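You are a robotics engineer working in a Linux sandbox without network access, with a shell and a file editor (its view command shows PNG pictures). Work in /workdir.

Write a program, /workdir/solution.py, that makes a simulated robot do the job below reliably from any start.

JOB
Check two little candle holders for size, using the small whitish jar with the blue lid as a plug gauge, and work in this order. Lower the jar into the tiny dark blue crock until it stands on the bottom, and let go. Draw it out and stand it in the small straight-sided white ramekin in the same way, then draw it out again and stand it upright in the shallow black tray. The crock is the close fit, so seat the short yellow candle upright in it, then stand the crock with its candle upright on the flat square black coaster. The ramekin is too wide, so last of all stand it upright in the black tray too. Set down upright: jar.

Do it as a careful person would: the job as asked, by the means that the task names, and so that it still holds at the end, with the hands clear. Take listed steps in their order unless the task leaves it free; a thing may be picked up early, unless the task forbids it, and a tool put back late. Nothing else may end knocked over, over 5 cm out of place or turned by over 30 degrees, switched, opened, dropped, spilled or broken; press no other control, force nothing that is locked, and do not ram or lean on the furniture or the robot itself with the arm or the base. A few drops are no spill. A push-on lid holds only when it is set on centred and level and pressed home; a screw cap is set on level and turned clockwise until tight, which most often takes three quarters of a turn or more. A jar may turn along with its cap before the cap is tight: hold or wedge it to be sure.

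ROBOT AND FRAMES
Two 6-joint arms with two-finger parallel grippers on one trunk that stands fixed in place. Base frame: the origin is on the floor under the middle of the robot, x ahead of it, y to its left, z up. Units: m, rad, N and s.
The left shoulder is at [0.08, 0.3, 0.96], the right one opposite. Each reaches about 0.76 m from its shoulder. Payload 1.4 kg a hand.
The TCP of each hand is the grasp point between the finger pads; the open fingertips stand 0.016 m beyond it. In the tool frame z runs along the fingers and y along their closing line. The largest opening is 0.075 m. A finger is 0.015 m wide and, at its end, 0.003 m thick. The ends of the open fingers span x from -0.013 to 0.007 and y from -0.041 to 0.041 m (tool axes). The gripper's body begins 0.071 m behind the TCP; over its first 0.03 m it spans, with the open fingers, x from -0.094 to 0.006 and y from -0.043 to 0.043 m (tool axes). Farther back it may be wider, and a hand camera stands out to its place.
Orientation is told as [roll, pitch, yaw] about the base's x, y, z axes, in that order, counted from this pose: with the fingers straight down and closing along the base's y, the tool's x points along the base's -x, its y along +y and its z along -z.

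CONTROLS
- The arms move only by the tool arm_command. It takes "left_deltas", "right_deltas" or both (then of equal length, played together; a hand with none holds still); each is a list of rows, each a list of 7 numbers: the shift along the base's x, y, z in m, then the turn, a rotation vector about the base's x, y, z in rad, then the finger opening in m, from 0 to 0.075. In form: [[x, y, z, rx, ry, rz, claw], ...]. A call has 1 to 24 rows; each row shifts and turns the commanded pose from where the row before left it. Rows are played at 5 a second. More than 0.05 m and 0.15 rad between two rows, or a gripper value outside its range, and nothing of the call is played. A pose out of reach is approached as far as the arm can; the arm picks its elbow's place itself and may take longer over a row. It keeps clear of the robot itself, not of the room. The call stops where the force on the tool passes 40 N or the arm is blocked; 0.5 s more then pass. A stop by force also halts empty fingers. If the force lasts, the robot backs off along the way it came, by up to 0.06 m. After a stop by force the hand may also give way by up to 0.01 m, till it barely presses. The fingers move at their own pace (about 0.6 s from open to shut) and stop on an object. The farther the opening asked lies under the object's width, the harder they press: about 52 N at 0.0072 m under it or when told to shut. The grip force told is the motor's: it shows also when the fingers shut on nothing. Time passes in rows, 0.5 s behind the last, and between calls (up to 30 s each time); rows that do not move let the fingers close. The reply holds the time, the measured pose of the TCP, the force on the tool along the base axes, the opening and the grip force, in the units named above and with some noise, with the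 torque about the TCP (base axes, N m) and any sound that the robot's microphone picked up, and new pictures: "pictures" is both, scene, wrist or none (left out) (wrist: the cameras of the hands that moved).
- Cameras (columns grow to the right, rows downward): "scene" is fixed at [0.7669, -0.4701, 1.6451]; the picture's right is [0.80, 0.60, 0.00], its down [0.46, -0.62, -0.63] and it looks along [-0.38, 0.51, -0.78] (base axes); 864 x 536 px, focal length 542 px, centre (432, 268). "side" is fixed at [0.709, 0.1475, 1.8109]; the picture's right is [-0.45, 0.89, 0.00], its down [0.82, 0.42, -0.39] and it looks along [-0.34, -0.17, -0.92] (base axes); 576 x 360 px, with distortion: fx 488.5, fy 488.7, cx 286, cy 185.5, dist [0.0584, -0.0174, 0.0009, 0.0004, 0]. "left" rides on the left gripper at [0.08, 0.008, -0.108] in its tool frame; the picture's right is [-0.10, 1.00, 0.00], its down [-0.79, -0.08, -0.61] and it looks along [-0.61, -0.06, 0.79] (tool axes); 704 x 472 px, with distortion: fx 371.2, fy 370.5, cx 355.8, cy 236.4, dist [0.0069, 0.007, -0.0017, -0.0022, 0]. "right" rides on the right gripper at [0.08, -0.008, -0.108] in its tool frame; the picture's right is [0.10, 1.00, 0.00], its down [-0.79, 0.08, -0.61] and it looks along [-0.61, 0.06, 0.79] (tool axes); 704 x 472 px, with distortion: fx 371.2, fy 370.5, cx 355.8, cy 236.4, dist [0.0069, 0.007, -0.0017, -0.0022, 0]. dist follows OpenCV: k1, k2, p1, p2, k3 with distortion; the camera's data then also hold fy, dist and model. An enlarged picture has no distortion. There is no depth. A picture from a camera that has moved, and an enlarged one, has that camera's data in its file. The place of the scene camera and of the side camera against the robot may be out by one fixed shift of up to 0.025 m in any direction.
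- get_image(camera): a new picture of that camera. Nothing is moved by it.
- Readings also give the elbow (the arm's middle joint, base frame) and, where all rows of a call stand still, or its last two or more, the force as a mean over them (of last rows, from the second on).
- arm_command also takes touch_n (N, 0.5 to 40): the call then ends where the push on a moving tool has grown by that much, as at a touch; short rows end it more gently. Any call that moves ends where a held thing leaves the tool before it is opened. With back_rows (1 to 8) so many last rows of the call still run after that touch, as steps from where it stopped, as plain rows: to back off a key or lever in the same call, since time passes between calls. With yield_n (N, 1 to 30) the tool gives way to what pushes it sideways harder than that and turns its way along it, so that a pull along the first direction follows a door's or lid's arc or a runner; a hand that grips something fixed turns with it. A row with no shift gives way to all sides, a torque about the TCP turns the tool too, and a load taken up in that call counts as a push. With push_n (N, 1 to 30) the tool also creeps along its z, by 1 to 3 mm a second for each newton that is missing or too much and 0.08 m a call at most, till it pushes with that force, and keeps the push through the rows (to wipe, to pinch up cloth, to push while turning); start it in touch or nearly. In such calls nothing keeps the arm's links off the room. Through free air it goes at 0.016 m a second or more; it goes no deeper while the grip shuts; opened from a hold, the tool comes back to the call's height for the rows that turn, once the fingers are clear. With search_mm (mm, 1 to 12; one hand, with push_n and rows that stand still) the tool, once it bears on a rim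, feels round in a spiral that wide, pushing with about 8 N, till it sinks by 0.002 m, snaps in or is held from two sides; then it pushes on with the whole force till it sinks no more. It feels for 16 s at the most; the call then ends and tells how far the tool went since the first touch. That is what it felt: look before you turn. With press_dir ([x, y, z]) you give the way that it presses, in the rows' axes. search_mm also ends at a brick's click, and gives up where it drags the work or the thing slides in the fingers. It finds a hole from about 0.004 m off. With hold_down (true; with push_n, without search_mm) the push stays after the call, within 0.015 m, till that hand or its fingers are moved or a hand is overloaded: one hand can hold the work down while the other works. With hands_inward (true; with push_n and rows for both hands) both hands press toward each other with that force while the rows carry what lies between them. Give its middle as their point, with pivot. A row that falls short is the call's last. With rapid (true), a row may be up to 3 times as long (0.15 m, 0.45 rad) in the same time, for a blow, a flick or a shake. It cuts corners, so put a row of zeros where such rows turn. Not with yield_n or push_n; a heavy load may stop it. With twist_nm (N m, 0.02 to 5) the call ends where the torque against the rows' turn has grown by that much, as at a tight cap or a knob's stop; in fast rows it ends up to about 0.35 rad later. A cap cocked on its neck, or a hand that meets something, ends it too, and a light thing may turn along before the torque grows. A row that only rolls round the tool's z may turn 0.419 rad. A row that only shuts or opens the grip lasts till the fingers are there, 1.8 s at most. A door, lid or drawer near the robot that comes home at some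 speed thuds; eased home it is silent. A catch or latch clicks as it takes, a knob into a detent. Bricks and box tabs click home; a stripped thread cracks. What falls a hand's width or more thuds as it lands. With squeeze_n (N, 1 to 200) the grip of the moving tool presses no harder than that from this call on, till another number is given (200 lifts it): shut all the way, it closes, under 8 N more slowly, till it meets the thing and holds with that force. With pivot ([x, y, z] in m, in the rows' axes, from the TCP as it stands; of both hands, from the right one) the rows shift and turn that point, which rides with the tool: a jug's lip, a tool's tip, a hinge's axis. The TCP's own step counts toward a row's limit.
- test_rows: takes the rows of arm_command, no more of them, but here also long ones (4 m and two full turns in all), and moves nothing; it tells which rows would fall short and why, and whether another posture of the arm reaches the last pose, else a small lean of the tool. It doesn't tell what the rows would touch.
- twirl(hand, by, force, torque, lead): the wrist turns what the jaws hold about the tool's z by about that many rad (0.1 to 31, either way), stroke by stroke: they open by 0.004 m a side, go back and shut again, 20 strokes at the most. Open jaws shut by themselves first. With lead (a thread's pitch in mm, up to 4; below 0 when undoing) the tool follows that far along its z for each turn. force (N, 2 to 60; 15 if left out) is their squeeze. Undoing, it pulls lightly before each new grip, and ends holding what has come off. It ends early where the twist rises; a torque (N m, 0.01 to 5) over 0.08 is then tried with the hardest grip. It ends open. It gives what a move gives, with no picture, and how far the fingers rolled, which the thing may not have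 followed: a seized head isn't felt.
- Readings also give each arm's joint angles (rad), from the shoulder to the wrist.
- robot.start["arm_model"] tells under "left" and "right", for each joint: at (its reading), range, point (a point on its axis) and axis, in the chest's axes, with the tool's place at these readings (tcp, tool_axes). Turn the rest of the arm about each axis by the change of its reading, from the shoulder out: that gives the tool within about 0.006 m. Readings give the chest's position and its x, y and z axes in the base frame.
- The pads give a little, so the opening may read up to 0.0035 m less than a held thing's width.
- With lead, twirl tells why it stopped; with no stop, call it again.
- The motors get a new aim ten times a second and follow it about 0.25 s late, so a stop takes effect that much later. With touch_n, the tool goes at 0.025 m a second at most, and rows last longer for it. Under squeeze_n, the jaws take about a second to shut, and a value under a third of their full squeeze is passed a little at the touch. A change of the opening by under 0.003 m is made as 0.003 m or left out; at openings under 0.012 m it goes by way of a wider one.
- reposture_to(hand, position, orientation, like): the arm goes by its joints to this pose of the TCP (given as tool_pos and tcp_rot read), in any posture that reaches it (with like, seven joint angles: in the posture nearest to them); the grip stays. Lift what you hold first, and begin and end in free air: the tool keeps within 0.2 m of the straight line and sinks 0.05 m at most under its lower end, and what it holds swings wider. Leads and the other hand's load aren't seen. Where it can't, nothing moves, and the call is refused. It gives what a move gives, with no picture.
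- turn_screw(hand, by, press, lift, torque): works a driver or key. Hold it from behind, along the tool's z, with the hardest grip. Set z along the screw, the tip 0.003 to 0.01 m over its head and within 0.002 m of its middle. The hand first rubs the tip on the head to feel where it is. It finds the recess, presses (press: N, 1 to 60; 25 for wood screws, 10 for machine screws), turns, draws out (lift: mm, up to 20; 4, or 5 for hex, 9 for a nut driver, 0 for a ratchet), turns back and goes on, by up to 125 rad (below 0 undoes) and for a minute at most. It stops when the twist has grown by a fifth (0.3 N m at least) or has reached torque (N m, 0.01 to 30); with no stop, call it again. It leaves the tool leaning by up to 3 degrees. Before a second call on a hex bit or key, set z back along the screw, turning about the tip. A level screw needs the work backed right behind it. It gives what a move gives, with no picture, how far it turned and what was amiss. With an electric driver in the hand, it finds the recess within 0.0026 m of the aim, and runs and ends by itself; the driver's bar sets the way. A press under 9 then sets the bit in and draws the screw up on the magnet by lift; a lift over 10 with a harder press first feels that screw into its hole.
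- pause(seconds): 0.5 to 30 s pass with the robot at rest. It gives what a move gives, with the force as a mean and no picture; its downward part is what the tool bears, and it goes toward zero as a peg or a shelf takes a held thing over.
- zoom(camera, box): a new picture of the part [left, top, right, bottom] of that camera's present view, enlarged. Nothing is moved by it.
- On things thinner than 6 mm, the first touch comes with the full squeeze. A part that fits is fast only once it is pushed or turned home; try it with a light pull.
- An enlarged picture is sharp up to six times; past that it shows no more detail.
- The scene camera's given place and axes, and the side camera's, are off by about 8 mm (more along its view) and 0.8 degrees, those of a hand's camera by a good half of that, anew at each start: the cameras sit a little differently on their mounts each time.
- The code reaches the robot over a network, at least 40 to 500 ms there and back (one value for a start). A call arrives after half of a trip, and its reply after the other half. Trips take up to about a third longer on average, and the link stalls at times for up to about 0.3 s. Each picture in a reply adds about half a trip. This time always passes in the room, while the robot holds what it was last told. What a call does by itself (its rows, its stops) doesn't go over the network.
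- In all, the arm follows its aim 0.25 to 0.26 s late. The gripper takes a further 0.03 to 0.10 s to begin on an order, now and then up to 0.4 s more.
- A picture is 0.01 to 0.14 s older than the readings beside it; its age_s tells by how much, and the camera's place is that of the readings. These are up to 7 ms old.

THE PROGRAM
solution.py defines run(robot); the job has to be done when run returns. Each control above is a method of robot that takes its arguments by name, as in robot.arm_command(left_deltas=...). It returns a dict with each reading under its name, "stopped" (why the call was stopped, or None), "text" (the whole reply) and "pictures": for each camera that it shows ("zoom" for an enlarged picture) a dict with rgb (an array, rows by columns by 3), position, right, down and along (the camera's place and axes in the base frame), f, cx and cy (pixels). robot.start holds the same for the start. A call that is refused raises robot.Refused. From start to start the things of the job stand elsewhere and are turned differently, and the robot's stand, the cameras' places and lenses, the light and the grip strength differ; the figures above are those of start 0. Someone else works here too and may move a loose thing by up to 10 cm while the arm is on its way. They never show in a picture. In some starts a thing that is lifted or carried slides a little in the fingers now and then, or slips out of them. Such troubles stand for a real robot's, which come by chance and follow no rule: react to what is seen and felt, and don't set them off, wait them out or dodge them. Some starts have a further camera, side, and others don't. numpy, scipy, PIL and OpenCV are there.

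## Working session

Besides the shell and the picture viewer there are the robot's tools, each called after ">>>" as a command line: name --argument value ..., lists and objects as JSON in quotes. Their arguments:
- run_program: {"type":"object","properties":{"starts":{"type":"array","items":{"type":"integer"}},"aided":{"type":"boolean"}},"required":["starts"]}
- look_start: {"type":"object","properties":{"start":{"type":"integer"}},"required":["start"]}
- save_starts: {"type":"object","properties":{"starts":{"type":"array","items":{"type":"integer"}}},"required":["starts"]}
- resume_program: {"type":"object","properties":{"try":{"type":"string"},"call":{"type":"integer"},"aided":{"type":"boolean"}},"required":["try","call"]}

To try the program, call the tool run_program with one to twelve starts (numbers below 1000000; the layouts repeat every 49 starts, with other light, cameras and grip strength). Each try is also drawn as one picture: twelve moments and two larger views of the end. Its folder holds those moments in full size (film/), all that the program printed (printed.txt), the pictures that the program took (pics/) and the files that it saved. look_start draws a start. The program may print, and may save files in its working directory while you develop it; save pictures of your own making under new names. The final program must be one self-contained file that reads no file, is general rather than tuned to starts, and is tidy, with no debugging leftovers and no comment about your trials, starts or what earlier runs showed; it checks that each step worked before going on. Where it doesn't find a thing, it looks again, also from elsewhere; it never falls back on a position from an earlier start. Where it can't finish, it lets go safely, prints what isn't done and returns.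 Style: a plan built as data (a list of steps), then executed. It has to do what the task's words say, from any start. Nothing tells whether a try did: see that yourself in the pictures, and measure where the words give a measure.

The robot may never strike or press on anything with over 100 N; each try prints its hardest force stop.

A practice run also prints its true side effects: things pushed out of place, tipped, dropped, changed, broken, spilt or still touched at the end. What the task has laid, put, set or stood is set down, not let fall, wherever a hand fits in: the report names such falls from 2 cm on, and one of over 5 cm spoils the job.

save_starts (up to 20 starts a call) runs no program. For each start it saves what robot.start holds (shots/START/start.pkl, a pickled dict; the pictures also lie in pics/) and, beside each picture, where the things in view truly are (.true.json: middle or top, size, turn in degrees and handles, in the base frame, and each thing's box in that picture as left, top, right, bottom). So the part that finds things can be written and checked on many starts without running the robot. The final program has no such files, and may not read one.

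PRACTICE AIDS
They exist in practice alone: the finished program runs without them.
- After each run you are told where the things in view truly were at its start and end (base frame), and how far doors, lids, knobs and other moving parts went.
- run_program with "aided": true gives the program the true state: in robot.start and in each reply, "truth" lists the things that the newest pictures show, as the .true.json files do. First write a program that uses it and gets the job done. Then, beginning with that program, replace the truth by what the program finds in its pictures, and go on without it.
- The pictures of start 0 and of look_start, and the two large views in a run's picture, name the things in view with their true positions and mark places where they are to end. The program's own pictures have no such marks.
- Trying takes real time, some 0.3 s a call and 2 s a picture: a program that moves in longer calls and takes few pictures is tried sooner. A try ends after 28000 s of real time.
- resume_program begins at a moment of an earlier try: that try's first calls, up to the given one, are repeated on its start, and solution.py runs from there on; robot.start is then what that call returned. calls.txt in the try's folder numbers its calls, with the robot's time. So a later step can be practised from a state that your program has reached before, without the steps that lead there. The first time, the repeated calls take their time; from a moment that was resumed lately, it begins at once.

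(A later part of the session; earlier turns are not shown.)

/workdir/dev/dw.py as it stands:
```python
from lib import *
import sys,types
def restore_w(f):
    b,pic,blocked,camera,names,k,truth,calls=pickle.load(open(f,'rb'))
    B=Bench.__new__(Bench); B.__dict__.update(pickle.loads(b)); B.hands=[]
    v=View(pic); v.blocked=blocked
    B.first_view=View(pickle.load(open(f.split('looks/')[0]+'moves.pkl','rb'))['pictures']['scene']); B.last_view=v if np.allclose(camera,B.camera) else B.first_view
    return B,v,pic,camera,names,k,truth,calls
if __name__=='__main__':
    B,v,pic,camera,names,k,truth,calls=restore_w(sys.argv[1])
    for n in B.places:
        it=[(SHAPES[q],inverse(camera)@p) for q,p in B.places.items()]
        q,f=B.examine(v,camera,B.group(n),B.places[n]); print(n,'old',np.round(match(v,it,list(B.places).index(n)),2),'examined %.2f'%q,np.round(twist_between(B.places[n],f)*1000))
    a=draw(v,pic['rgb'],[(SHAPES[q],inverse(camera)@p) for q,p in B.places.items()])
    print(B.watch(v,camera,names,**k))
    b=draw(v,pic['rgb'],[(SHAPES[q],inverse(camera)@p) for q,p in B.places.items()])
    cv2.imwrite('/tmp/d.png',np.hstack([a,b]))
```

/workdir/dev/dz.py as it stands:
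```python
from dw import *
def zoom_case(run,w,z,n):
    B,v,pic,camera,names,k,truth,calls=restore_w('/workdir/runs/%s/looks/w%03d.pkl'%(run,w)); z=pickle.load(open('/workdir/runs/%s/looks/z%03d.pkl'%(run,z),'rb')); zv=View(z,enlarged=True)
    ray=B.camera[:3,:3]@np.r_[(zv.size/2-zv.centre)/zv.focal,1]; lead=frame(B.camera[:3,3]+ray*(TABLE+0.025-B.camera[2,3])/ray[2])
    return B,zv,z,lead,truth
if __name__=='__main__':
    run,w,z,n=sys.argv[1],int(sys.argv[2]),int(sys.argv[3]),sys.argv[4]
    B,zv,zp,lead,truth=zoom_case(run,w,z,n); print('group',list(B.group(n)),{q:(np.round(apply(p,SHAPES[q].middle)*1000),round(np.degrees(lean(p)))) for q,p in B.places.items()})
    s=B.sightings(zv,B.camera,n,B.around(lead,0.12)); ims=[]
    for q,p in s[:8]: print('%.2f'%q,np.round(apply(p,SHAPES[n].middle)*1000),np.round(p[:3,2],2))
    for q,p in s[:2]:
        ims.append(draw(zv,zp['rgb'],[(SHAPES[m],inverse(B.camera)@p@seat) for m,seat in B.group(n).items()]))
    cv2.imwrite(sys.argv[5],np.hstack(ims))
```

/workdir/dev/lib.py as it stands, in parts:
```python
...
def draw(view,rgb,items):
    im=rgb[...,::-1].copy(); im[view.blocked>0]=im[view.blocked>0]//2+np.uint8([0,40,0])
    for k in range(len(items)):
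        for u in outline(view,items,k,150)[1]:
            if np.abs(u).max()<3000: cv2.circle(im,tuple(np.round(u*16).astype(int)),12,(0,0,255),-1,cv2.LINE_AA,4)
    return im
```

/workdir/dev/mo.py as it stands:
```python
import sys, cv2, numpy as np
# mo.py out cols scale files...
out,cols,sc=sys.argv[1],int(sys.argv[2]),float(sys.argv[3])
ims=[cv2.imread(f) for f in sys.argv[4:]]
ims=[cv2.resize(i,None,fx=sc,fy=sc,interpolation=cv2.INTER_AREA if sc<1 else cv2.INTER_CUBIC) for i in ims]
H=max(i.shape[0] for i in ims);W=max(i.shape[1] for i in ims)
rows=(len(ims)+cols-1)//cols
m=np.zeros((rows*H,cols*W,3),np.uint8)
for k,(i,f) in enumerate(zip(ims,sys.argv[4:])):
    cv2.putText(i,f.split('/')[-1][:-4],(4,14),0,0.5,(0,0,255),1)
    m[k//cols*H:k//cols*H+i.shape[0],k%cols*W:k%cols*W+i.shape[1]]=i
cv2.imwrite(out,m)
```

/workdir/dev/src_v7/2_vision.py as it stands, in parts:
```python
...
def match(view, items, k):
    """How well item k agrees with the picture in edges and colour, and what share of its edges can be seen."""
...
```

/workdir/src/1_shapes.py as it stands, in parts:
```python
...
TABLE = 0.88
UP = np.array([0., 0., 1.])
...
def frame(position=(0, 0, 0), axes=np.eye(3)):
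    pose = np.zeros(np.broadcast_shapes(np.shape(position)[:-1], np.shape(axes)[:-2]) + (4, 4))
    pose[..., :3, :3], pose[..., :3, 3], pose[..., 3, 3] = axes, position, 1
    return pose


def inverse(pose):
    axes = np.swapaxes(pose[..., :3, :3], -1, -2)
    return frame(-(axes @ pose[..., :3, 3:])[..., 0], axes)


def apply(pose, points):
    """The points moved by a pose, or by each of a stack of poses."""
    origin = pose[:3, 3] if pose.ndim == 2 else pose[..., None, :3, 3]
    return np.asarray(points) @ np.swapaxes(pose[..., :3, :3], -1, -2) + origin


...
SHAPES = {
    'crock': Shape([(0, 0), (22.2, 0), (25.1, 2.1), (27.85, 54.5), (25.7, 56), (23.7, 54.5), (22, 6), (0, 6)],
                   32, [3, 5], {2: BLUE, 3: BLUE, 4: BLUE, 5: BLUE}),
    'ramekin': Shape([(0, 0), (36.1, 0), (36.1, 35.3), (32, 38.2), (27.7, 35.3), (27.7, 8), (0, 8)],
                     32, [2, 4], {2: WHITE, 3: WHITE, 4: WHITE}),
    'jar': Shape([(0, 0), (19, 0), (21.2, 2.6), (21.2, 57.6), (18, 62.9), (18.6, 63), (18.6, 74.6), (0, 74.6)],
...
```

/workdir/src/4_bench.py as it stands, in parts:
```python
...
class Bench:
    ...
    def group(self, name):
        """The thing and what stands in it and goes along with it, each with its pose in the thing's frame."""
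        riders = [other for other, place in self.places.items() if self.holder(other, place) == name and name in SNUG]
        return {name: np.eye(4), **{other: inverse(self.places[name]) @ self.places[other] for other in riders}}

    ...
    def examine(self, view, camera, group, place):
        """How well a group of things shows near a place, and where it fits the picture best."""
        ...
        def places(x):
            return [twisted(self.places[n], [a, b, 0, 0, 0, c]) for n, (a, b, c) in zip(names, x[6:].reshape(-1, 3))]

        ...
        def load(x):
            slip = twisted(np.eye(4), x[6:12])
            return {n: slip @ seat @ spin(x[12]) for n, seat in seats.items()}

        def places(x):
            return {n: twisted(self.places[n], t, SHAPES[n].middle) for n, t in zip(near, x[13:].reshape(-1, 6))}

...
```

```bash
cd /workdir && export OMP_NUM_THREADS=1 && time python dev/dz.py 031_start66 14 205 crock /tmp/a.jpg; time python dev/dz.py 031_start62 14 217 crock /tmp/b.jpg; cat dev/lib.py | head -60; cat dev/hook.py; cat dev/drop.py
```

```text
group ['crock', 'candle'] {'ramekin': (array([600., -13., 899.]), 0), 'tray': (array([543., 232., 892.]), 0), 'coaster': (array([ 589., -317.,  884.]), 0), 'jar': (array([607., 205., 921.]), 0), 'crock': (array([ 626., -195.,  908.]), 0), 'candle': (array([ 621., -196.,  911.]), 0)}
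0.24 [755. -10. 909.] [0.   0.05 1.  ]
0.19 [722.  32. 910.] [0.06 0.04 1.  ]
0.14 [719. -16. 909.] [ 0.03 -0.01  1.  ]
0.12 [758.  63. 909.] [ 0.04 -0.03  1.  ]
0.12 [704.  41. 910.] [ 0.04 -0.06  1.  ]
0.00 [ 626. -195.  908.] [0. 0. 1.]
0.00 [757.  -4. 916.] [-0.41 -0.43  0.8 ]
0.00 [720.  -4. 918.] [-0.84 -0.06 -0.54]
group ['crock', 'candle'] {'ramekin': (array([606., 147., 898.]), 0), 'tray': (array([589., 403., 892.]), 0), 'coaster': (array([ 684., -106.,  884.]), 0), 'jar': (array([575., 469., 921.]), 0), 'crock': (array([608., -13., 908.]), 0), 'candle': (array([608., -12., 911.]), 0)}
0.27 [741.  89. 909.] [-0.04 -0.    1.  ]
0.17 [739. 101. 911.] [-0.01  0.13  0.99]
0.16 [792.  77. 911.] [-0.06 -0.11  0.99]
0.08 [711. 121. 911.] [-0.12  0.04  0.99]
0.02 [607. -14. 909.] [ 0.02 -0.01  1.  ]
0.01 [699.  58. 909.] [ 0.02 -0.01  1.  ]
0.00 [777.  57. 918.] [-0.23 -0.8  -0.56]
0.00 [746.  90. 910.] [-1.    0.02 -0.1 ]
import glob, pickle, json, numpy as np
exec(''.join(open(f).read() for f in sorted(glob.glob('/workdir/src/[0-9]_*.py'))))
NAME={'miniature jar':'jar','miniature blue crock':'crock','ramekin':'ramekin','votive candle':'candle','slate coaster':'coaster','black drip tray':'tray'}
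def load(i): return pickle.load(open(f'/workdir/shots/{i}/start.pkl','rb'))
def places(truth):
    return {NAME[a['name']]:frame([*a['centre'][:2],a['foot_top_z'][0]],turn([0,0,np.radians(a['yaw'])])) for a in truth if a['name'] in NAME and 'centre' in a}
def start_truth(i):
    P={}
    for f in glob.glob(f'/workdir/shots/{i}/pics/*.true.json'): P.update(places(json.load(open(f))['things']))
    return P
def draw(view,rgb,items):
    im=rgb[...,::-1].copy(); im[view.blocked>0]=im[view.blocked>0]//2+np.uint8([0,40,0])
    for k in range(len(items)):
        for u in outline(view,items,k,150)[1]:
            if np.abs(u).max()<3000: cv2.circle(im,tuple(np.round(u*16).astype(int)),12,(0,0,255),-1,cv2.LINE_AA,4)
    return im


# ======== development harness (not part of the final file)
import os, pickle, time, traceback
_NAME={'miniature jar':'jar','miniature blue crock':'crock','ramekin':'ramekin','votive candle':'candle','slate coaster':'coaster','black drip tray':'tray'}
class _D: log=None; n=0; truth={}; pic=None; calls=0; t=0; last=None; worker=None
def _say(*a): print(*a,file=_D.log,flush=True)
def _f(v,k=1000,d=1): return '['+' '.join('%.*f'%(d,x*k) for x in np.ravel(v))+']'
class _Robot:
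    def __init__(s,r): s.r=r; s.start=r.start; s.Refused=r.Refused; s.note(r.start)
    def note(s,a):
        for t in a.get('truth') or []:
            if t['name'] in _NAME and 'centre' in t: _D.truth[_NAME[t['name']]]=dict(t,call=_D.calls)
    def __getattr__(s,k):
        def f(**kw):
            a=getattr(s.r,k)(**kw); _D.calls+=1; s.note(a)
            if k=='get_image': _D.pic=a['pictures'][kw['camera']]
            if k=='zoom': z=a['pictures']['zoom']; pickle.dump(z,open('looks/z%03d.pkl'%_D.calls,'wb')); cv2.imwrite('looks/z%03d.jpg'%_D.calls,z['rgb'][...,::-1])
            if k=='arm_command':
                h='left' if 'left_deltas' in kw else 'right'; rows=np.array(kw[h+'_deltas']); p=np.array(a[h+'_tool_pos'])
                _say('  c%d t%.0f %s n%d d%s got%s F%s o%.1f g%.0f %s'%(_D.calls,a['time_s'],h[0],len(rows),_f(rows[:,:3].sum(0)),_f(p-_D.last.get(h,p)),_f(a[h+'_ft_force'],1,0),a[h+'_opening']*1000,a[h+'_grip_force'],' '.join(filter(None,[str(a['stopped'] or ''),str(a.get('sound') or '')]))))
                _D.last[h]=p
                if 'reach' in a['text'] or a['stopped']: _say('  TEXT',a['text'][:300].replace('\n',' | '))
                pickle.dump((_D.calls,h,rows,{q:w for q,w in kw.items() if 'deltas' not in q},{q:w for q,w in a.items() if q not in('pictures','truth')}),_D.moves); _D.moves.flush()
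            return a
        return f
def _wrap(cls,name,before=None,after=None):
    old=getattr(cls,name)
    def new(s,*a,**k):
        c=before(s,*a,**k) if before else None
        try: r=old(s,*a,**k)
        except Setback as e:
            if after: after(s,c,e,*a,**k)
            raise
        if after: after(s,c,r,*a,**k)
        return r
    setattr(cls,name,new)
def _state(o): return pickle.dumps({k:v for k,v in o.__dict__.items() if k not in('robot','hands','last_view','first_view')})
_match=match
def match(view,items,k):
    r=_match(view,items,k); _D.seen=(view,items); return r
def _look0(b,hand,name,**k): return _state(b),_state(hand),hand.pose,dict(hand.load),time.process_time()
def _look1(b,c,r,hand,name,**k):
    _D.n+=1; pickle.dump((c[0],c[1],_D.pic,name,k,dict(_D.truth)),open('looks/%03d.pkl'%_D.n,'wb'))
    view,items=_D.seen; im=_D.pic['rgb'][...,::-1].copy(); txt=[]
    for j,(sh,p) in enumerate(items):
        n=[q for q in SHAPES if SHAPES[q] is sh]
        if not n: continue
        m=_match(view,items,j); txt.append('%s %.2f/%.1f'%(n[0][:3],*m[:2]))
        for u in outline(view,items,j,110)[1]:
            if np.abs(u).max()<3000: cv2.circle(im,tuple(np.round(u*16).astype(int)),14,(0,0,255),-1,cv2.LINE_AA,4)
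    im=im[::-1,::-1].copy(); cv2.putText(im,'%d %s'%(_D.n,name),(5,22),0,.8,(0,0,255),2); cv2.imwrite('looks/%03d.jpg'%_D.n,im)
    tw=twist_between(c[2],hand.pose); out='L%d c%d %s %s: %s | jump%s%s'%(_D.n,_D.calls,hand.side[0],name,' '.join(txt),_f(tw[:3]),_f(tw[3:],57.3))
    if hand.load:
        n=next(iter(hand.load)); sl=twist_between(c[3][n],hand.load[n]); P=hand.pose@hand.load[n]
        out+=' slip%s lean%.1f'%(_f(apply(hand.load[n],UP*SHAPES[n].height)-apply(c[3][n],UP*SHAPES[n].height)),lean(P)*57.3)
        if name and all(_D.truth.get(q,{}).get('call')==_D.calls for q in (n,name)):
            est=apply(P,SHAPES[n].middle)-apply(b.places[name],SHAPES[name].middle); tr=np.array(_D.truth[n]['centre'])-_D.truth[name]['centre']
            out+=' rel%s true%s'%(_f(est),_f(tr,1000,0))
    if name in b.places and (k.get('loose') or name in b.refuted): out+=' z%.1f lean%.1f'%((b.places[name][2,3]-TABLE)*1000,lean(b.places[name])*57.3)
    _say(out,'%.1fs'%(time.process_time()-c[4]),'FAIL %s'%r if isinstance(r,Setback) else '')
_wrap(Bench,'look',_look0,_look1)
def _watch1(b,c,r,view,camera,names,**k):
    moved=['%s%s'%(n,_f((b.places[n]-c[n])[:2,3],1000,0)) for n in b.places if n in c and np.abs(b.places[n]-c[n]).max()>1e-6]
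    _say('W%d c%d unseen %s moved %s'%(_D.w,_D.calls,r,moved),'maperr '+' '.join(n[:3]+_f(apply(b.places[n],SHAPES[n].middle)[:2]-_D.truth[n]['centre'][:2],1000,0) for n in b.places if n in _D.truth),*['%s axis%s truetilt %s'%(n,_f(b.places[n][:3,2],1,2),_D.truth.get(n,{}).get('tilt')) for n in b.refuted if n in b.places])
def _watch0(b,view,camera,names,**k):
    _D.w+=1; pickle.dump((_state(b),_D.pic,view.blocked,camera,list(names),k,dict(_D.truth),_D.calls),open('looks/w%03d.pkl'%_D.w,'wb')); return dict(b.places)
_wrap(Bench,'watch',_watch0,_watch1)
def _move1(p,c,m,step):
    z=inverse(m.grip.seat)[:3,2] if not isinstance(m,Setback) else 0
    if not isinstance(m,Setback): _say('MOVE',m.grip.hand.side,m.name,'>',m.holder,_f(m.spot,1000,0),'tilt %.0f effort %.1f'%(np.arctan2(z[0],-z[2])*57.3,m.effort),'' if upright(m.attitude) else 'LYING')
_wrap(Planner,'next_move',None,_move1)
_wrap(Bench,'hunt',None,lambda b,c,r,n,leads:_say('HUNT c%d'%_D.calls,n,'%.2f'%r[0],*([_f(apply(r[1],SHAPES[n].middle),1000,0),_f(r[1][:3,2],1,2)] if r[0] else []),'true',_f(_D.truth.get(n,{}).get('centre',0),1000,0),_D.truth.get(n,{}).get('tilt')))
_init=Setback.__init__
def _setback(s,*a): _init(s,*a); _say('SETBACK c%d'%_D.calls,*a)
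Setback.__init__=_setback
_run=run
def run(robot):
    os.makedirs('looks',exist_ok=True); _D.log=open('dbg.txt','w'); _D.moves=open('moves.pkl','wb'); pickle.dump({q:w for q,w in robot.start.items() if q!='truth'},_D.moves); _D.n=_D.calls=_D.w=0; _D.pic=robot.start['pictures']['scene']; _D.truth={}; _D.last={}
    try: _run(_Robot(robot))
    except Exception: _say(traceback.format_exc()); raise


# ======== development: open the fingers during a carry, to practise finding and standing up a fallen thing
_cmd=Hand.command
def _command(h,rows,**o):
    st=_D.drop; rng=st['rng']
    if h.load and h.held==st['what'] and not st['done'] and len(rows)>=20 and h.laden:
        st['carry']+=1
        if st['carry']>=st['at']:
            k=int(rng.integers(3,17)); rows=np.array(rows)[:k+2]; w=h.opening+0.006
            d=[[*map(float,r),0.0 if i<k else w] for i,r in enumerate(rows)]
            h.take_readings(h.robot.arm_command(**{h.side+'_deltas':d})); st['done']=1
            _say('DROP',h.held,'row',k,_f((h.pose@h.load[h.held])[:3,3],1000,0))
            return _cmd(h,np.zeros((5,6)))
    return _cmd(h,rows,**o)
Hand.command=_command
_co=Worker.carry_out
def _carry(s,step,put_aside):
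    st=_D.drop
    if st['done']==1:
        st['done']=2
        if all(t.get('tilt',0)<8 for t in _D.truth.values()) and st['tries']<4: st.update(done=0,tries=st['tries']+1); _say('UPRIGHT, again')
    _co(s,step,put_aside)
    if st['done']: _say('RECOVERED'); raise SystemExit
Worker.carry_out=_carry
_run2=run
def run(robot):
    rng=np.random.default_rng(int(abs(robot.start['left_tool_pos'][0])*1e6)+_SEED)
    _D.drop=dict(rng=rng,what=_WHAT[rng.integers(len(_WHAT))],done=0,carry=0,tries=0); _D.drop['at']=rng.choice([1,1,2,2,3]) if _D.drop['what']=='jar' else 1
    try: _run2(robot)
    except SystemExit: print('recovered')
real	0m2.967s
user	0m2.589s
sys	0m0.076s

real	0m2.634s
user	0m2.565s
sys	0m0.052s
```

```bash
cd /workdir && grep -v '^  c' runs/031_start66/dbg.txt | cut -c1-250 | sed -n '1,200p' | grep -n -A25 DROP | head -90; ls runs/031_start66/looks | grep z | tr '\n' ' '
```

```text
57:DROP crock row 7 [626 -196 930]
58-SETBACK c198 the crock has slipped out of the fingers
59-HUNT c205 crock 0.56 [640 -176 916] [-0.41 -0.42 0.81] true [629 -177 908] 0
60-HUNT c207 candle 0.38 [734 747 905] [0.02 0.03 -1.00] true [627 -178 911] 0
61-W14 c207 unseen ['crock', 'candle'] moved [] maperr ram[7 -1] tra[6 -2] coa[7 -3] jar[6 -2] cro[-3 -18] can[-6 -18] crock axis[-0.00 -0.00 1.00] truetilt 0 candle axis[-0.00 0.00 1.00] truetilt 0
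62-HUNT c212 crock 0.48 [640 -173 915] [-0.19 -0.49 0.85] true [629 -177 908] 0
63-HUNT c214 candle 0.29 [725 750 905] [0.00 0.00 1.00] true [627 -178 911] 0
64-W15 c214 unseen ['crock', 'candle'] moved [] maperr ram[7 -1] tra[6 -2] coa[7 -3] jar[6 -2] cro[-3 -18] can[-6 -18] crock axis[-0.00 -0.00 1.00] truetilt 0 candle axis[-0.00 0.00 1.00] truetilt 0
65-HUNT c219 crock 0.51 [640 -173 915] [-0.18 -0.49 0.85] true [629 -177 908] 0
66-HUNT c221 candle 0.40 [734 746 906] [0.02 0.03 -1.00] true [627 -178 911] 0
67-W16 c221 unseen ['crock', 'candle'] moved [] maperr ram[7 -1] tra[6 -2] coa[7 -3] jar[6 -2] cro[-3 -18] can[-6 -18] crock axis[-0.00 -0.00 1.00] truetilt 0 candle axis[-0.00 0.00 1.00] truetilt 0
68-HUNT c225 crock 0.00 true [629 -177 908] 0
69-HUNT c226 candle 0.27 [725 740 906] [-0.01 -0.05 1.00] true [627 -178 911] 0
70-W17 c226 unseen ['crock', 'candle'] moved [] maperr ram[7 -1] tra[6 -2] coa[7 -3] jar[6 -2] cro[-3 -18] can[-6 -18] crock axis[-0.00 -0.00 1.00] truetilt 0 candle axis[-0.00 0.00 1.00] truetilt 0
71-HUNT c229 crock 0.22 [710 -7 911] [-0.14 0.01 0.99] true [629 -177 908] 0
72-HUNT c229 candle 0.00 true [627 -178 911] 0
73-W18 c229 unseen ['crock', 'candle'] moved [] maperr ram[7 -1] tra[6 -2] coa[7 -3] jar[6 -2] cro[-3 -18] can[-6 -18] crock axis[-0.00 -0.00 1.00] truetilt 0 candle axis[-0.00 0.00 1.00] truetilt 0
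74-HUNT c232 crock 0.51 [641 -176 916] [-0.41 -0.42 0.81] true [629 -177 908] 0
75-HUNT c233 candle 0.05 [757 -221 907] [0.10 0.04 -0.99] true [627 -178 911] 0
76-W19 c233 unseen ['candle'] moved ['crock[18 43]', 'candle[18 39]'] maperr ram[7 -1] tra[6 -2] coa[7 -3] jar[6 -2] cro[-1 2] can[-2 1] crock axis[-0.58 -0.81 -0.07] truetilt 0 candle axis[-0.58 -0.81 -0.07] truetilt 0
77-HUNT c237 candle 0.00 true [627 -178 911] 0
78-W20 c237 unseen ['candle'] moved [] maperr ram[7 -1] tra[6 -2] coa[7 -3] jar[6 -2] cro[-1 2] can[-2 1] crock axis[-0.58 -0.81 -0.07] truetilt 0 candle axis[-0.58 -0.81 -0.07] truetilt 0
79-HUNT c240 candle 0.26 [805 716 906] [0.00 0.04 -1.00] true [627 -178 911] 0
80-W21 c240 unseen ['candle'] moved [] maperr ram[7 -1] tra[6 -2] coa[7 -3] jar[6 -2] cro[-1 2] can[-2 1] crock axis[-0.58 -0.81 -0.07] truetilt 0 candle axis[-0.58 -0.81 -0.07] truetilt 0
81-HUNT c243 candle 0.04 [747 391 906] [-0.02 -0.05 1.00] true [627 -178 911] 0
82-W22 c243 unseen ['candle'] moved [] maperr ram[7 -1] tra[6 -2] coa[7 -3] jar[6 -2] cro[-1 2] can[-2 1] crock axis[-0.58 -0.81 -0.07] truetilt 0 candle axis[-0.58 -0.81 -0.07] truetilt 0
--
153:DROP crock row 12 [588 -263 921]
154-SETBACK c363 the crock has slipped out of the fingers
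155-HUNT c369 crock 0.44 [614 -202 917] [-0.30 -0.84 -0.44] true [607 -205 907] 89
156-HUNT c372 candle 0.40 [734 746 906] [0.02 0.03 -1.00] true [615 -186 904] 91
157-W42 c372 unseen ['candle'] moved ['crock[35 86]', 'candle[33 81]'] maperr ram[8 -1] tra[5 -1] coa[9 -2] jar[6 -1] cro[7 3] can[-1 -18] crock axis[-0.30 -0.84 -0.44] truetilt 89 candle axis[-0.33 -0.85 -0.41] truetilt 91
158-HUNT c378 candle 0.32 [721 736 906] [0.02 -0.06 1.00] true [615 -186 904] 91
159-W43 c378 unseen ['candle'] moved [] maperr ram[8 -1] tra[5 -1] coa[9 -2] jar[6 -1] cro[7 3] can[-1 -18] crock axis[-0.30 -0.84 -0.44] truetilt 89 candle axis[-0.33 -0.85 -0.41] truetilt 91
160-HUNT c384 candle 0.28 [723 739 906] [0.05 -0.04 1.00] true [615 -186 904] 91
161-W44 c384 unseen ['candle'] moved [] maperr ram[8 -1] tra[5 -1] coa[9 -2] jar[6 -1] cro[7 3] can[-1 -18] crock axis[-0.30 -0.84 -0.44] truetilt 89 candle axis[-0.33 -0.85 -0.41] truetilt 91
162-HUNT c390 candle 0.25 [724 740 906] [0.01 -0.04 1.00] true [615 -186 904] 91
163-W45 c390 unseen ['candle'] moved [] maperr ram[8 -1] tra[5 -1] coa[9 -2] jar[6 -1] cro[7 3] can[-1 -18] crock axis[-0.30 -0.84 -0.44] truetilt 89 candle axis[-0.33 -0.85 -0.41] truetilt 91
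164-HUNT c393 candle 0.08 [750 385 907] [-0.02 -0.15 0.99] true [615 -186 904] 91
165-W46 c393 unseen ['candle'] moved [] maperr ram[8 -1] tra[5 -1] coa[9 -2] jar[6 -1] cro[7 3] can[-1 -18] crock axis[-0.30 -0.84 -0.44] truetilt 89 candle axis[-0.33 -0.85 -0.41] truetilt 91
166-HUNT c395 candle 0.00 true [615 -186 904] 91
167-W47 c395 unseen ['candle'] moved [] maperr ram[8 -1] tra[5 -1] coa[9 -2] jar[6 -1] cro[7 3] can[-1 -18] crock axis[-0.30 -0.84 -0.44] truetilt 89 candle axis[-0.33 -0.85 -0.41] truetilt 91
168-HUNT c399 candle 0.00 true [615 -186 904] 91
169-W48 c399 unseen ['candle'] moved [] maperr ram[8 -1] tra[5 -1] coa[9 -2] jar[6 -1] cro[7 3] can[-1 -18] crock axis[-0.30 -0.84 -0.44] truetilt 89 candle axis[-0.33 -0.85 -0.41] truetilt 91
170-HUNT c402 candle 0.38 [734 747 906] [0.02 0.04 -1.00] true [615 -186 904] 91
171-W49 c402 unseen ['candle'] moved [] maperr ram[8 -1] tra[5 -1] coa[9 -2] jar[6 -1] cro[7 3] can[-1 -18] crock axis[-0.30 -0.84 -0.44] truetilt 89 candle axis[-0.33 -0.85 -0.41] truetilt 91
172-HUNT c405 candle 0.10 [751 386 907] [-0.03 -0.15 0.99] true [615 -186 904] 91
173-W50 c405 unseen ['candle'] moved [] maperr ram[8 -1] tra[5 -1] coa[9 -2] jar[6 -1] cro[7 3] can[-1 -18] crock axis[-0.30 -0.84 -0.44] truetilt 89 candle axis[-0.33 -0.85 -0.41] truetilt 91
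174-MOVE right crock > None [450 -250 880] tilt -80 effort 20.0 LYING
175-HUNT c411 crock 0.04 [591 -280 916] [-0.01 0.01 1.00] true [607 -205 907] 89
176-HUNT c412 candle 0.00 true [615 -186 904] 91
177-W51 c412 unseen ['crock', 'candle'] moved [] maperr ram[8 -1] tra[5 -1] coa[9 -2] jar[6 -1] cro[7 3] can[-1 -18] crock axis[-0.30 -0.84 -0.44] truetilt 89 candle axis[-0.33 -0.85 -0.41] truetilt 91
178-SETBACK c413 the crock is not where it should be
z204.jpg z204.pkl z205.jpg z205.pkl z206.jpg z206.pkl z207.jpg z207.pkl z211.jpg z211.pkl z212.jpg z212.pkl z213.jpg z213.pkl z214.jpg z214.pkl z218.jpg z218.pkl z219.jpg z219.pkl z220.jpg z220.pkl z221.jpg z221.pkl z226.jpg z226.pkl z229.jpg z229.pkl z232.jpg z232.pkl z233.jpg z233.pkl z240.jpg z240.pkl z243.jpg z243.pkl z249.jpg z249.pkl z250.jpg z250.pkl z255.jpg z255.pkl z256.jpg z256.pkl z257.jpg z257.pkl z258.jpg z258.pkl z259.jpg z259.pkl z263.jpg z263.pkl z268.jpg z268.pkl z269.jpg z269.pkl z270.jpg z270.pkl z271.jpg z271.pkl z275.jpg z275.pkl z276.jpg z276.pkl z280.jpg z280.pkl z281.jpg z281.pkl z286.jpg z286.pkl z289.jpg z289.pkl z292.jpg z292.pkl z298.jpg z298.pkl z299.jpg z299.pkl z303.jpg z303.pkl z304.jpg z304.pkl z309.jpg z309.pkl z310.jpg z310.pkl z311.jpg z311.pkl z312.jpg z312.pkl z316.jpg z316.pkl z317.jpg z317.pkl z321.jpg z321.pkl z326.jpg z326.pkl z327.jpg z327.pkl z328.jpg z328.pkl z329.jpg z329.pkl z337.jpg z337.pkl z338.jpg z338.pkl z339.jpg z339.pkl z343.jpg z343.pkl z347.jpg z347.pkl z348.jpg z348.pkl z368.jpg z368.pkl z369.jpg z369.pkl z370.jpg z370.pkl z371.jpg z371.pkl z372.jpg z372.pkl z376.jpg z376.pkl z377.jpg z377.pkl z378.jpg z378.pkl z382.jpg z382.pkl z383.jpg z383.pkl z384.jpg z384.pkl z390.jpg z390.pkl z393.jpg z393.pkl z402.jpg z402.pkl z405.jpg z405.pkl z411.jpg z411.pkl z412.jpg z412.pkl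 z417.jpg z417.pkl z418.jpg z418.pkl z419.jpg z419.pkl z420.jpg z420.pkl z421.jpg z421.pkl z425.jpg z425.pkl z426.jpg z426.pkl z427.jpg z427.pkl z428.jpg z428.pkl z429.jpg z429.pkl z433.jpg z433.pkl z434.jpg z434.pkl z435.jpg z435.pkl z436.jpg z436.pkl z437.jpg z437.pkl z442.jpg z442.pkl z445.jpg z445.pkl z446.jpg z446.pkl z449.jpg z449.pkl z452.jpg z452.pkl z453.jpg z453.pkl z454.jpg z454.pkl z458.jpg z458.pkl z459.jpg z459.pkl z460.jpg z460.pkl z465.jpg z465.pkl z466.jpg z466.pkl z467.jpg z467.pkl z468.jpg z468.pkl z472.jpg z472.pkl z473.jpg z473.pkl z474.jpg z474.pkl z478.jpg z478.pkl z479.jpg z479.pkl z480.jpg z480.pkl z489.jpg z489.pkl z492.jpg z492.pkl z497.jpg z497.pkl z501.jpg z501.pkl z527.jpg z527.pkl z549.jpg z549.pkl z553.jpg z553.pkl z572.jpg z572.pkl z592.jpg z592.pkl z593.jpg z593.pkl z594.jpg z594.pkl z595.jpg z595.pkl z596.jpg z596.pkl z600.jpg z600.pkl z601.jpg z601.pkl z606.jpg z606.pkl z607.jpg z607.pkl z608.jpg z608.pkl z609.jpg z609.pkl z613.jpg z613.pkl z614.jpg z614.pkl z624.jpg z624.pkl z625.jpg z625.pkl z626.jpg z626.pkl z630.jpg z630.pkl z631.jpg z631.pkl 
```

```bash
cd /workdir && export OMP_NUM_THREADS=1 && python dev/dz.py 031_start66 14 204 crock /tmp/a.jpg; python dev/dz.py 031_start62 14 216 crock /tmp/b.jpg; python dev/mo.py /tmp/c.jpg 1 0.9 /tmp/a.jpg /tmp/b.jpg
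```

```text
group ['crock', 'candle'] {'ramekin': (array([600., -13., 899.]), 0), 'tray': (array([543., 232., 892.]), 0), 'coaster': (array([ 589., -317.,  884.]), 0), 'jar': (array([607., 205., 921.]), 0), 'crock': (array([ 626., -195.,  908.]), 0), 'candle': (array([ 621., -196.,  911.]), 0)}
0.56 [ 640. -176.  916.] [-0.41 -0.42  0.81]
0.46 [ 635. -171.  915.] [-0.06 -0.52  0.85]
0.46 [ 639. -173.  915.] [-0.26 -0.46  0.85]
0.27 [ 646. -182.  916.] [-0.64  0.03  0.77]
0.24 [ 636. -181.  910.] [0.08 0.01 1.  ]
0.23 [ 652. -168.  914.] [-0.76 -0.45  0.47]
0.22 [ 631. -169.  916.] [ 0.14 -0.63  0.77]
0.19 [ 649. -159.  914.] [-0.46 -0.76  0.46]
group ['crock', 'candle'] {'ramekin': (array([606., 147., 898.]), 0), 'tray': (array([589., 403., 892.]), 0), 'coaster': (array([ 684., -106.,  884.]), 0), 'jar': (array([575., 469., 921.]), 0), 'crock': (array([608., -13., 908.]), 0), 'candle': (array([608., -12., 911.]), 0)}
0.63 [553. -12. 916.] [-0.01 -0.93 -0.37]
0.48 [553. -12. 911.] [ 0.99  0.02 -0.13]
0.47 [550. -28. 913.] [0.09 0.92 0.37]
0.43 [551. -26. 911.] [-0.97 -0.08  0.25]
0.36 [550. -14. 912.] [0.04 0.94 0.34]
0.30 [547. -12. 912.] [-0.92 -0.19  0.34]
0.28 [548. -12. 912.] [-0.94  0.1   0.33]
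0.26 [555.  -8. 909.] [-0.02 -0.02  1.  ]
```

View /tmp/c.jpg

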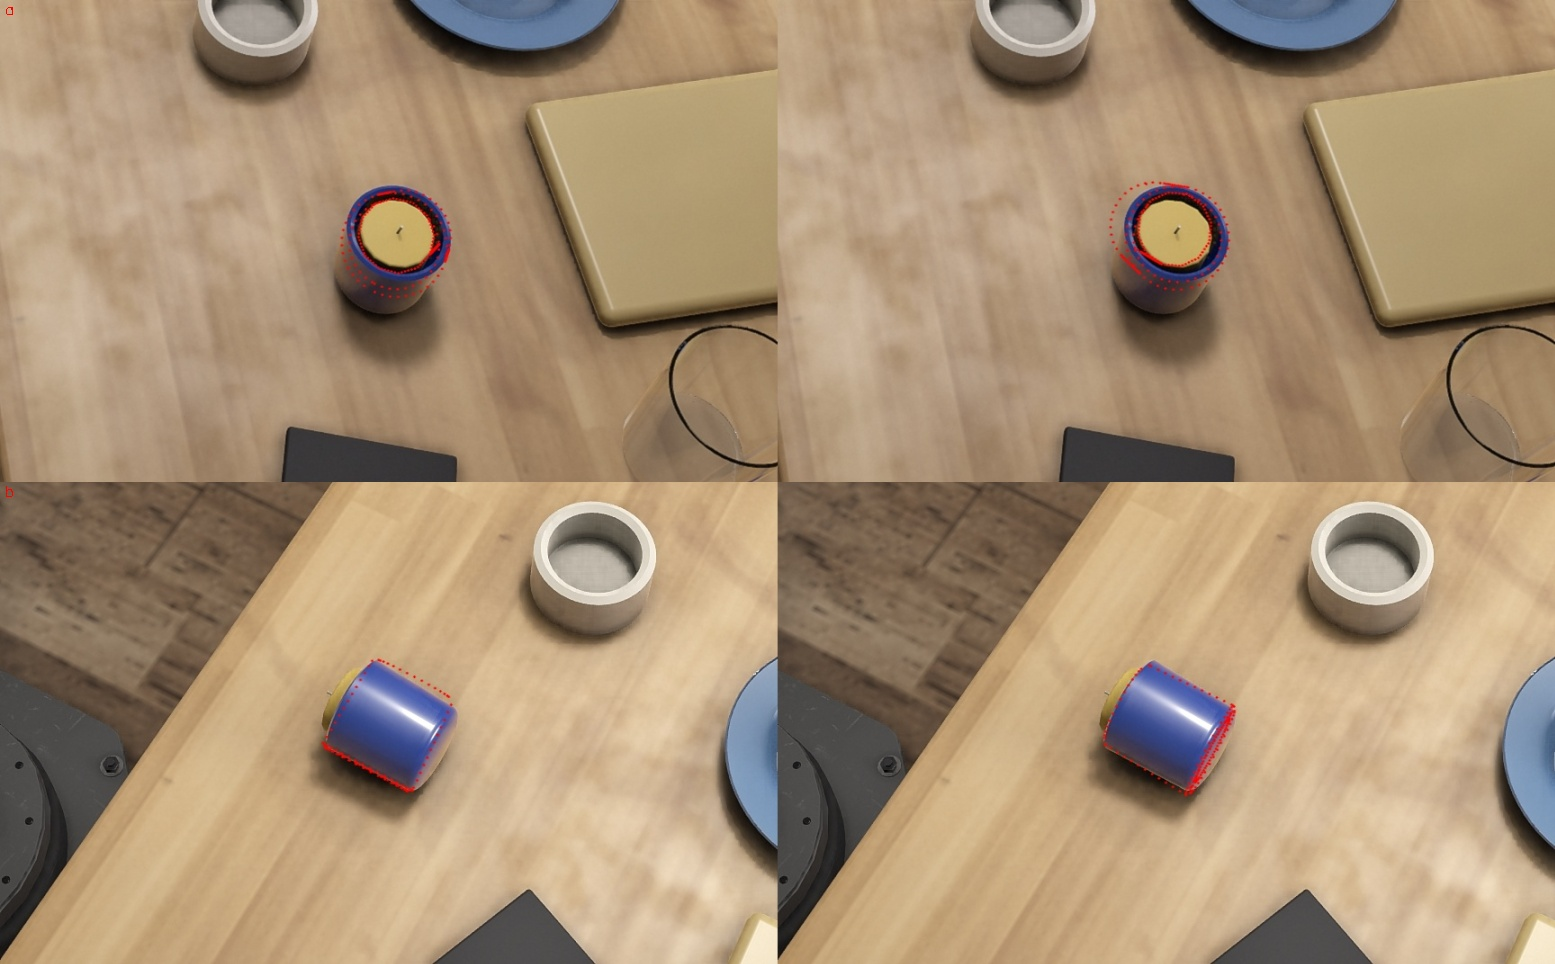

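```bash
cd /workdir && export OMP_NUM_THREADS=1 && cat > /tmp/e1.py <<'E'
import sys; sys.path.insert(0,'/workdir/dev')
from dz import *
B,zv,zp,lead,truth=zoom_case('031_start66',14,204,'crock')
print(np.round(B.group('crock')['candle'],4))
ims=[]
for seat in (B.group('crock')['candle'],frame(UP*0.006)):
  for gr in ({'crock':np.eye(4),'candle':seat},{'crock':np.eye(4)}):
    for xy in ((.636,-.179),(.633,-.175),(.640,-.183)):
        q,p=B.examine(zv,B.camera,gr,frame([*xy,TABLE])) if 'candle' in gr else (B.places.pop('candle',None) is None,B.examine(zv,B.camera,gr,frame([*xy,TABLE])))[1]
        it=[(SHAPES[m],inverse(B.camera)@p@s) for m,s in gr.items()]
        print(list(gr),'%.2f'%q,np.round(apply(p,SHAPES['crock'].middle)*1000),np.round(p[:3,2],2),[np.round(match(zv,it,k),2) for k in range(len(it))])
    ims.append(draw(zv,zp['rgb'],it)[150:400,300:560])
cv2.imwrite('/tmp/a.jpg',cv2.resize(np.hstack(ims),None,fx=1.5,fy=1.5))
E
python /tmp/e1.py; cat dev/tz.py
```

```text
[[ 8.716e-01  4.901e-01 -2.000e-04 -5.100e-03]
 [-4.901e-01  8.716e-01  1.000e-04 -1.100e-03]
 [ 2.000e-04 -0.000e+00  1.000e+00  6.600e-03]
 [ 0.000e+00  0.000e+00  0.000e+00  1.000e+00]]
['crock', 'candle'] 0.62 [ 635. -180.  908.] [0.01 0.01 1.  ] [array([0.55, 0.97, 0.82]), array([0.35, 0.55, 0.35])]
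['crock', 'candle'] 0.18 [ 633. -180.  910.] [-0.05  0.1   0.99] [array([0.17, 0.97, 0.42]), array([0.27, 0.55, 0.27])]
['crock', 'candle'] 0.18 [ 639. -180.  908.] [-0.01 -0.02  1.  ] [array([0.18, 0.97, 0.31]), array([0.88, 0.57, 0.88])]
['crock'] 0.47 [ 635. -180.  908.] [0.   0.01 1.  ] [array([0.45, 1.  , 0.84])]
['crock'] 0.22 [ 633. -180.  910.] [-0.02  0.09  1.  ] [array([0.23, 1.  , 0.45])]
['crock'] 0.15 [ 638. -183.  909.] [0.   0.03 1.  ] [array([0.15, 1.  , 0.38])]
['crock', 'candle'] 0.75 [ 635. -180.  908.] [0.01 0.   1.  ] [array([0.68, 1.  , 0.8 ]), array([0.47, 0.64, 0.47])]
['crock', 'candle'] 0.33 [ 633. -179.  910.] [-0.04  0.09  1.  ] [array([0.32, 1.  , 0.42]), array([0.32, 0.61, 0.32])]
['crock', 'candle'] 0.12 [ 640. -184.  908.] [0.   0.02 1.  ] [array([0.12, 1.  , 0.26]), array([0.22, 0.62, 0.22])]
['crock'] 0.47 [ 635. -180.  908.] [0.   0.01 1.  ] [array([0.45, 1.  , 0.84])]
['crock'] 0.22 [ 633. -180.  910.] [-0.02  0.09  1.  ] [array([0.23, 1.  , 0.45])]
['crock'] 0.15 [ 638. -183.  909.] [0.   0.03 1.  ] [array([0.15, 1.  , 0.38])]
from dw import *
import time,os
jobs=[]
for run in sorted(glob.glob('/workdir/runs/%s/looks/'%sys.argv[2])):
    for w in sorted(glob.glob(run+'w*.pkl')):
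        calls=pickle.load(open(w,'rb'))[7]; c=calls+1
        while os.path.exists(run+'z%03d.pkl'%c): jobs.append((w,run+'z%03d.pkl'%c)); c+=1
for w,zf in jobs[int(sys.argv[1])::2]:
    B,v,pic,camera,names,k,truth,calls=restore_w(w); z=pickle.load(open(zf,'rb')); zv=View(z,enlarged=True)
    if B.last_view is B.first_view: continue
    ref=np.median([apply(B.places[q],SHAPES[q].middle)[:2]-truth[q]['centre'][:2] for q in B.places if q in truth and q not in B.refuted],0)
    ray=B.camera[:3,:3]@np.r_[(zv.size/2-zv.centre)/zv.focal,1]; lead=frame(B.camera[:3,3]+ray*(TABLE+0.025-B.camera[2,3])/ray[2])
    for n in [n for n in B.refuted if n in B.places and n not in YAWS and B.carrier(n)==n or n=='jar' and n in B.refuted and n in B.places]:
        t=time.time(); B.refuted[n]=[]; s=B.sightings(zv,B.camera,n,B.around(lead,0.12)); L=[]
        for q,p in s:
            if all(not alike(p,o) for _,o in L): L.append((q,p))
        print(zf[14:].replace('/looks',''),n,'true',truth[n]['tilt'],'%.0fs'%(time.time()-t),*['| %.2f n%.1f tilt%.0f err%s'%(q,B.novelty(n,p),np.degrees(lean(p)),np.round((apply(p,SHAPES[n].middle)[:2]-truth[n]['centre'][:2]-ref)*1000).astype(int)) for q,p in L[:2]],flush=True)
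```

```bash
cd /workdir && export OMP_NUM_THREADS=1 && ls runs | sed 's/_.*//' | sort | uniq -c | tr '\n' ' '; echo; for r in runs/*; do n=$(ls $r/looks 2>/dev/null | grep -c 'z.*pkl'); [ $n -gt 0 ] && echo -n "$r:$n "; done; echo; python - <<'E'
import pickle
t=pickle.load(open('/workdir/runs/031_start62/looks/w014.pkl','rb'))[6]
print(t['crock']); print(t['candle'])
E
grep -v '^  c' runs/031_start66/dbg.txt | cut -c1-220 | sed -n '42,58p'
```

```text
      1 003       1 004       2 005       1 006       6 007       1 008       6 009       1 010       1 011       1 012       1 013       1 015       8 016       1 017       1 018       1 019       1 020       1 021       1 022       1 023       1 024       8 025       1 026      10 027       1 028      12 029       1 030      12 031 
runs/023_start27:4 runs/024_start28:5 runs/025_start19:11 runs/025_start23:8 runs/025_start26:3 runs/027_start29:1 runs/027_start30:8 runs/027_start31:10 runs/028_start30:5 runs/029_start50:12 runs/029_start51:6 runs/029_start52:17 runs/029_start53:2 runs/029_start54:7 runs/029_start55:9 runs/029_start56:33 runs/029_start57:5 runs/029_start58:3 runs/029_start59:9 runs/029_start60:3 runs/029_start61:4 runs/030_start56:3 runs/031_start62:117 runs/031_start63:2 runs/031_start64:8 runs/031_start65:8 runs/031_start66:136 runs/031_start67:7 runs/031_start68:11 runs/031_start69:4 runs/031_start70:6 runs/031_start71:6 runs/031_start72:5 runs/031_start73:3 
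{'name': 'miniature blue crock', 'centre': [0.576, 0.005, 0.906], 'size': [0.056, 0.055, 0.055], 'yaw': 98.0, 'tilt': 88, 'foot_top_z': [0.873, 0.94], 'call': 215}
{'name': 'votive candle', 'centre': [0.564, 0.006, 0.904], 'size': [0.04, 0.04, 0.05], 'yaw': -93.0, 'tilt': 90, 'foot_top_z': [0.876, 0.932], 'call': 215}
W11 c141 unseen [] moved [] maperr ram[5 -2] cro[5 -2] can[5 -2] tra[6 -2] coa[6 -4] jar[6 -1]
L26 c142 r candle: ram 0.91/1.0 cro 0.79/0.9 can 0.93/1.0 tra 0.75/0.5 coa 0.96/0.6 jar 0.93/0.8 | jump[-1.9 -1.3 2.7][0.2 -0.7 0.0] 0.7s 
L27 c145 r candle: ram 0.89/1.0 cro 0.80/0.8 can 0.96/1.0 tra 0.19/0.5 coa 0.98/0.6 jar 0.92/0.7 | jump[-0.1 -0.6 -0.2][-0.0 -0.0 -0.0] 0.6s 
L28 c148 r candle: ram 0.95/1.0 cro 0.97/0.4 can 0.94/1.0 tra 0.10/0.4 coa 1.00/0.5 jar 0.86/0.7 | jump[-1.0 0.5 0.6][-0.1 0.2 0.1] 0.6s 
W12 c159 unseen ['ramekin', 'crock'] moved [] maperr ram[6 -1] cro[6 -2] tra[6 -2] coa[7 -3] jar[6 -2]
L29 c160 r crock: can 0.94/0.8 ram 1.00/0.1 cro 0.95/0.7 | jump[2.7 1.4 -2.9][-0.0 0.1 0.0] slip[0.5 -0.0 -1.1] lean1.3 rel[-25.4 -11.6 85.7] true[-26 -12 86] 0.5s 
L30 c163 r crock: can 0.97/0.8 cro 0.94/0.7 | jump[0.1 0.7 0.4][-0.1 -0.1 0.1] slip[0.1 -0.0 -0.6] lean0.9 rel[-11.6 -4.3 69.5] true[-12 -5 70] 0.4s 
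L31 c166 r crock: can 0.97/0.8 cro 0.95/0.6 | jump[-0.1 0.2 -0.3][-0.0 -0.0 0.1] slip[0.3 -0.1 -0.4] lean0.1 rel[0.5 0.1 57.6] true[0 0 58] 0.4s 
L32 c169 r crock: can 0.96/0.5 cro 0.90/0.6 | jump[0.1 0.3 0.1][-0.0 0.1 0.1] slip[0.0 0.0 0.6] lean1.2 rel[-0.1 0.3 40.2] true[0 0 41] 0.3s 
L33 c175 r candle: ram 0.99/0.5 cro 0.94/0.8 can 0.00/0.5 | jump[-0.2 2.4 0.5][0.0 0.0 0.3] z6.3 lean1.4 0.4s 
MOVE right crock > coaster [0 0 0] tilt 55 effort 1.1 
W13 c177 unseen ['ramekin', 'crock', 'candle'] moved [] maperr ram[6 -2] cro[6 -3] tra[6 -2] coa[7 -3] jar[6 -2] can[5 -3]
L34 c178 r crock: ram 0.92/0.5 cro 0.92/1.0 can 0.00/0.5 | jump[1.5 -1.1 0.9][-0.1 -0.1 -0.0] 0.4s 
L35 c181 r crock: ram 0.91/0.4 cro 0.90/1.0 can 1.00/0.5 | jump[0.5 0.4 -0.3][0.1 -0.1 0.1] 0.4s 
L36 c184 r crock: cro 0.85/1.0 can 0.52/0.3 | jump[0.0 1.7 -0.1][0.0 0.0 0.1] 0.3s 
DROP crock row 7 [626 -196 930]
SETBACK c198 the crock has slipped out of the fingers
```

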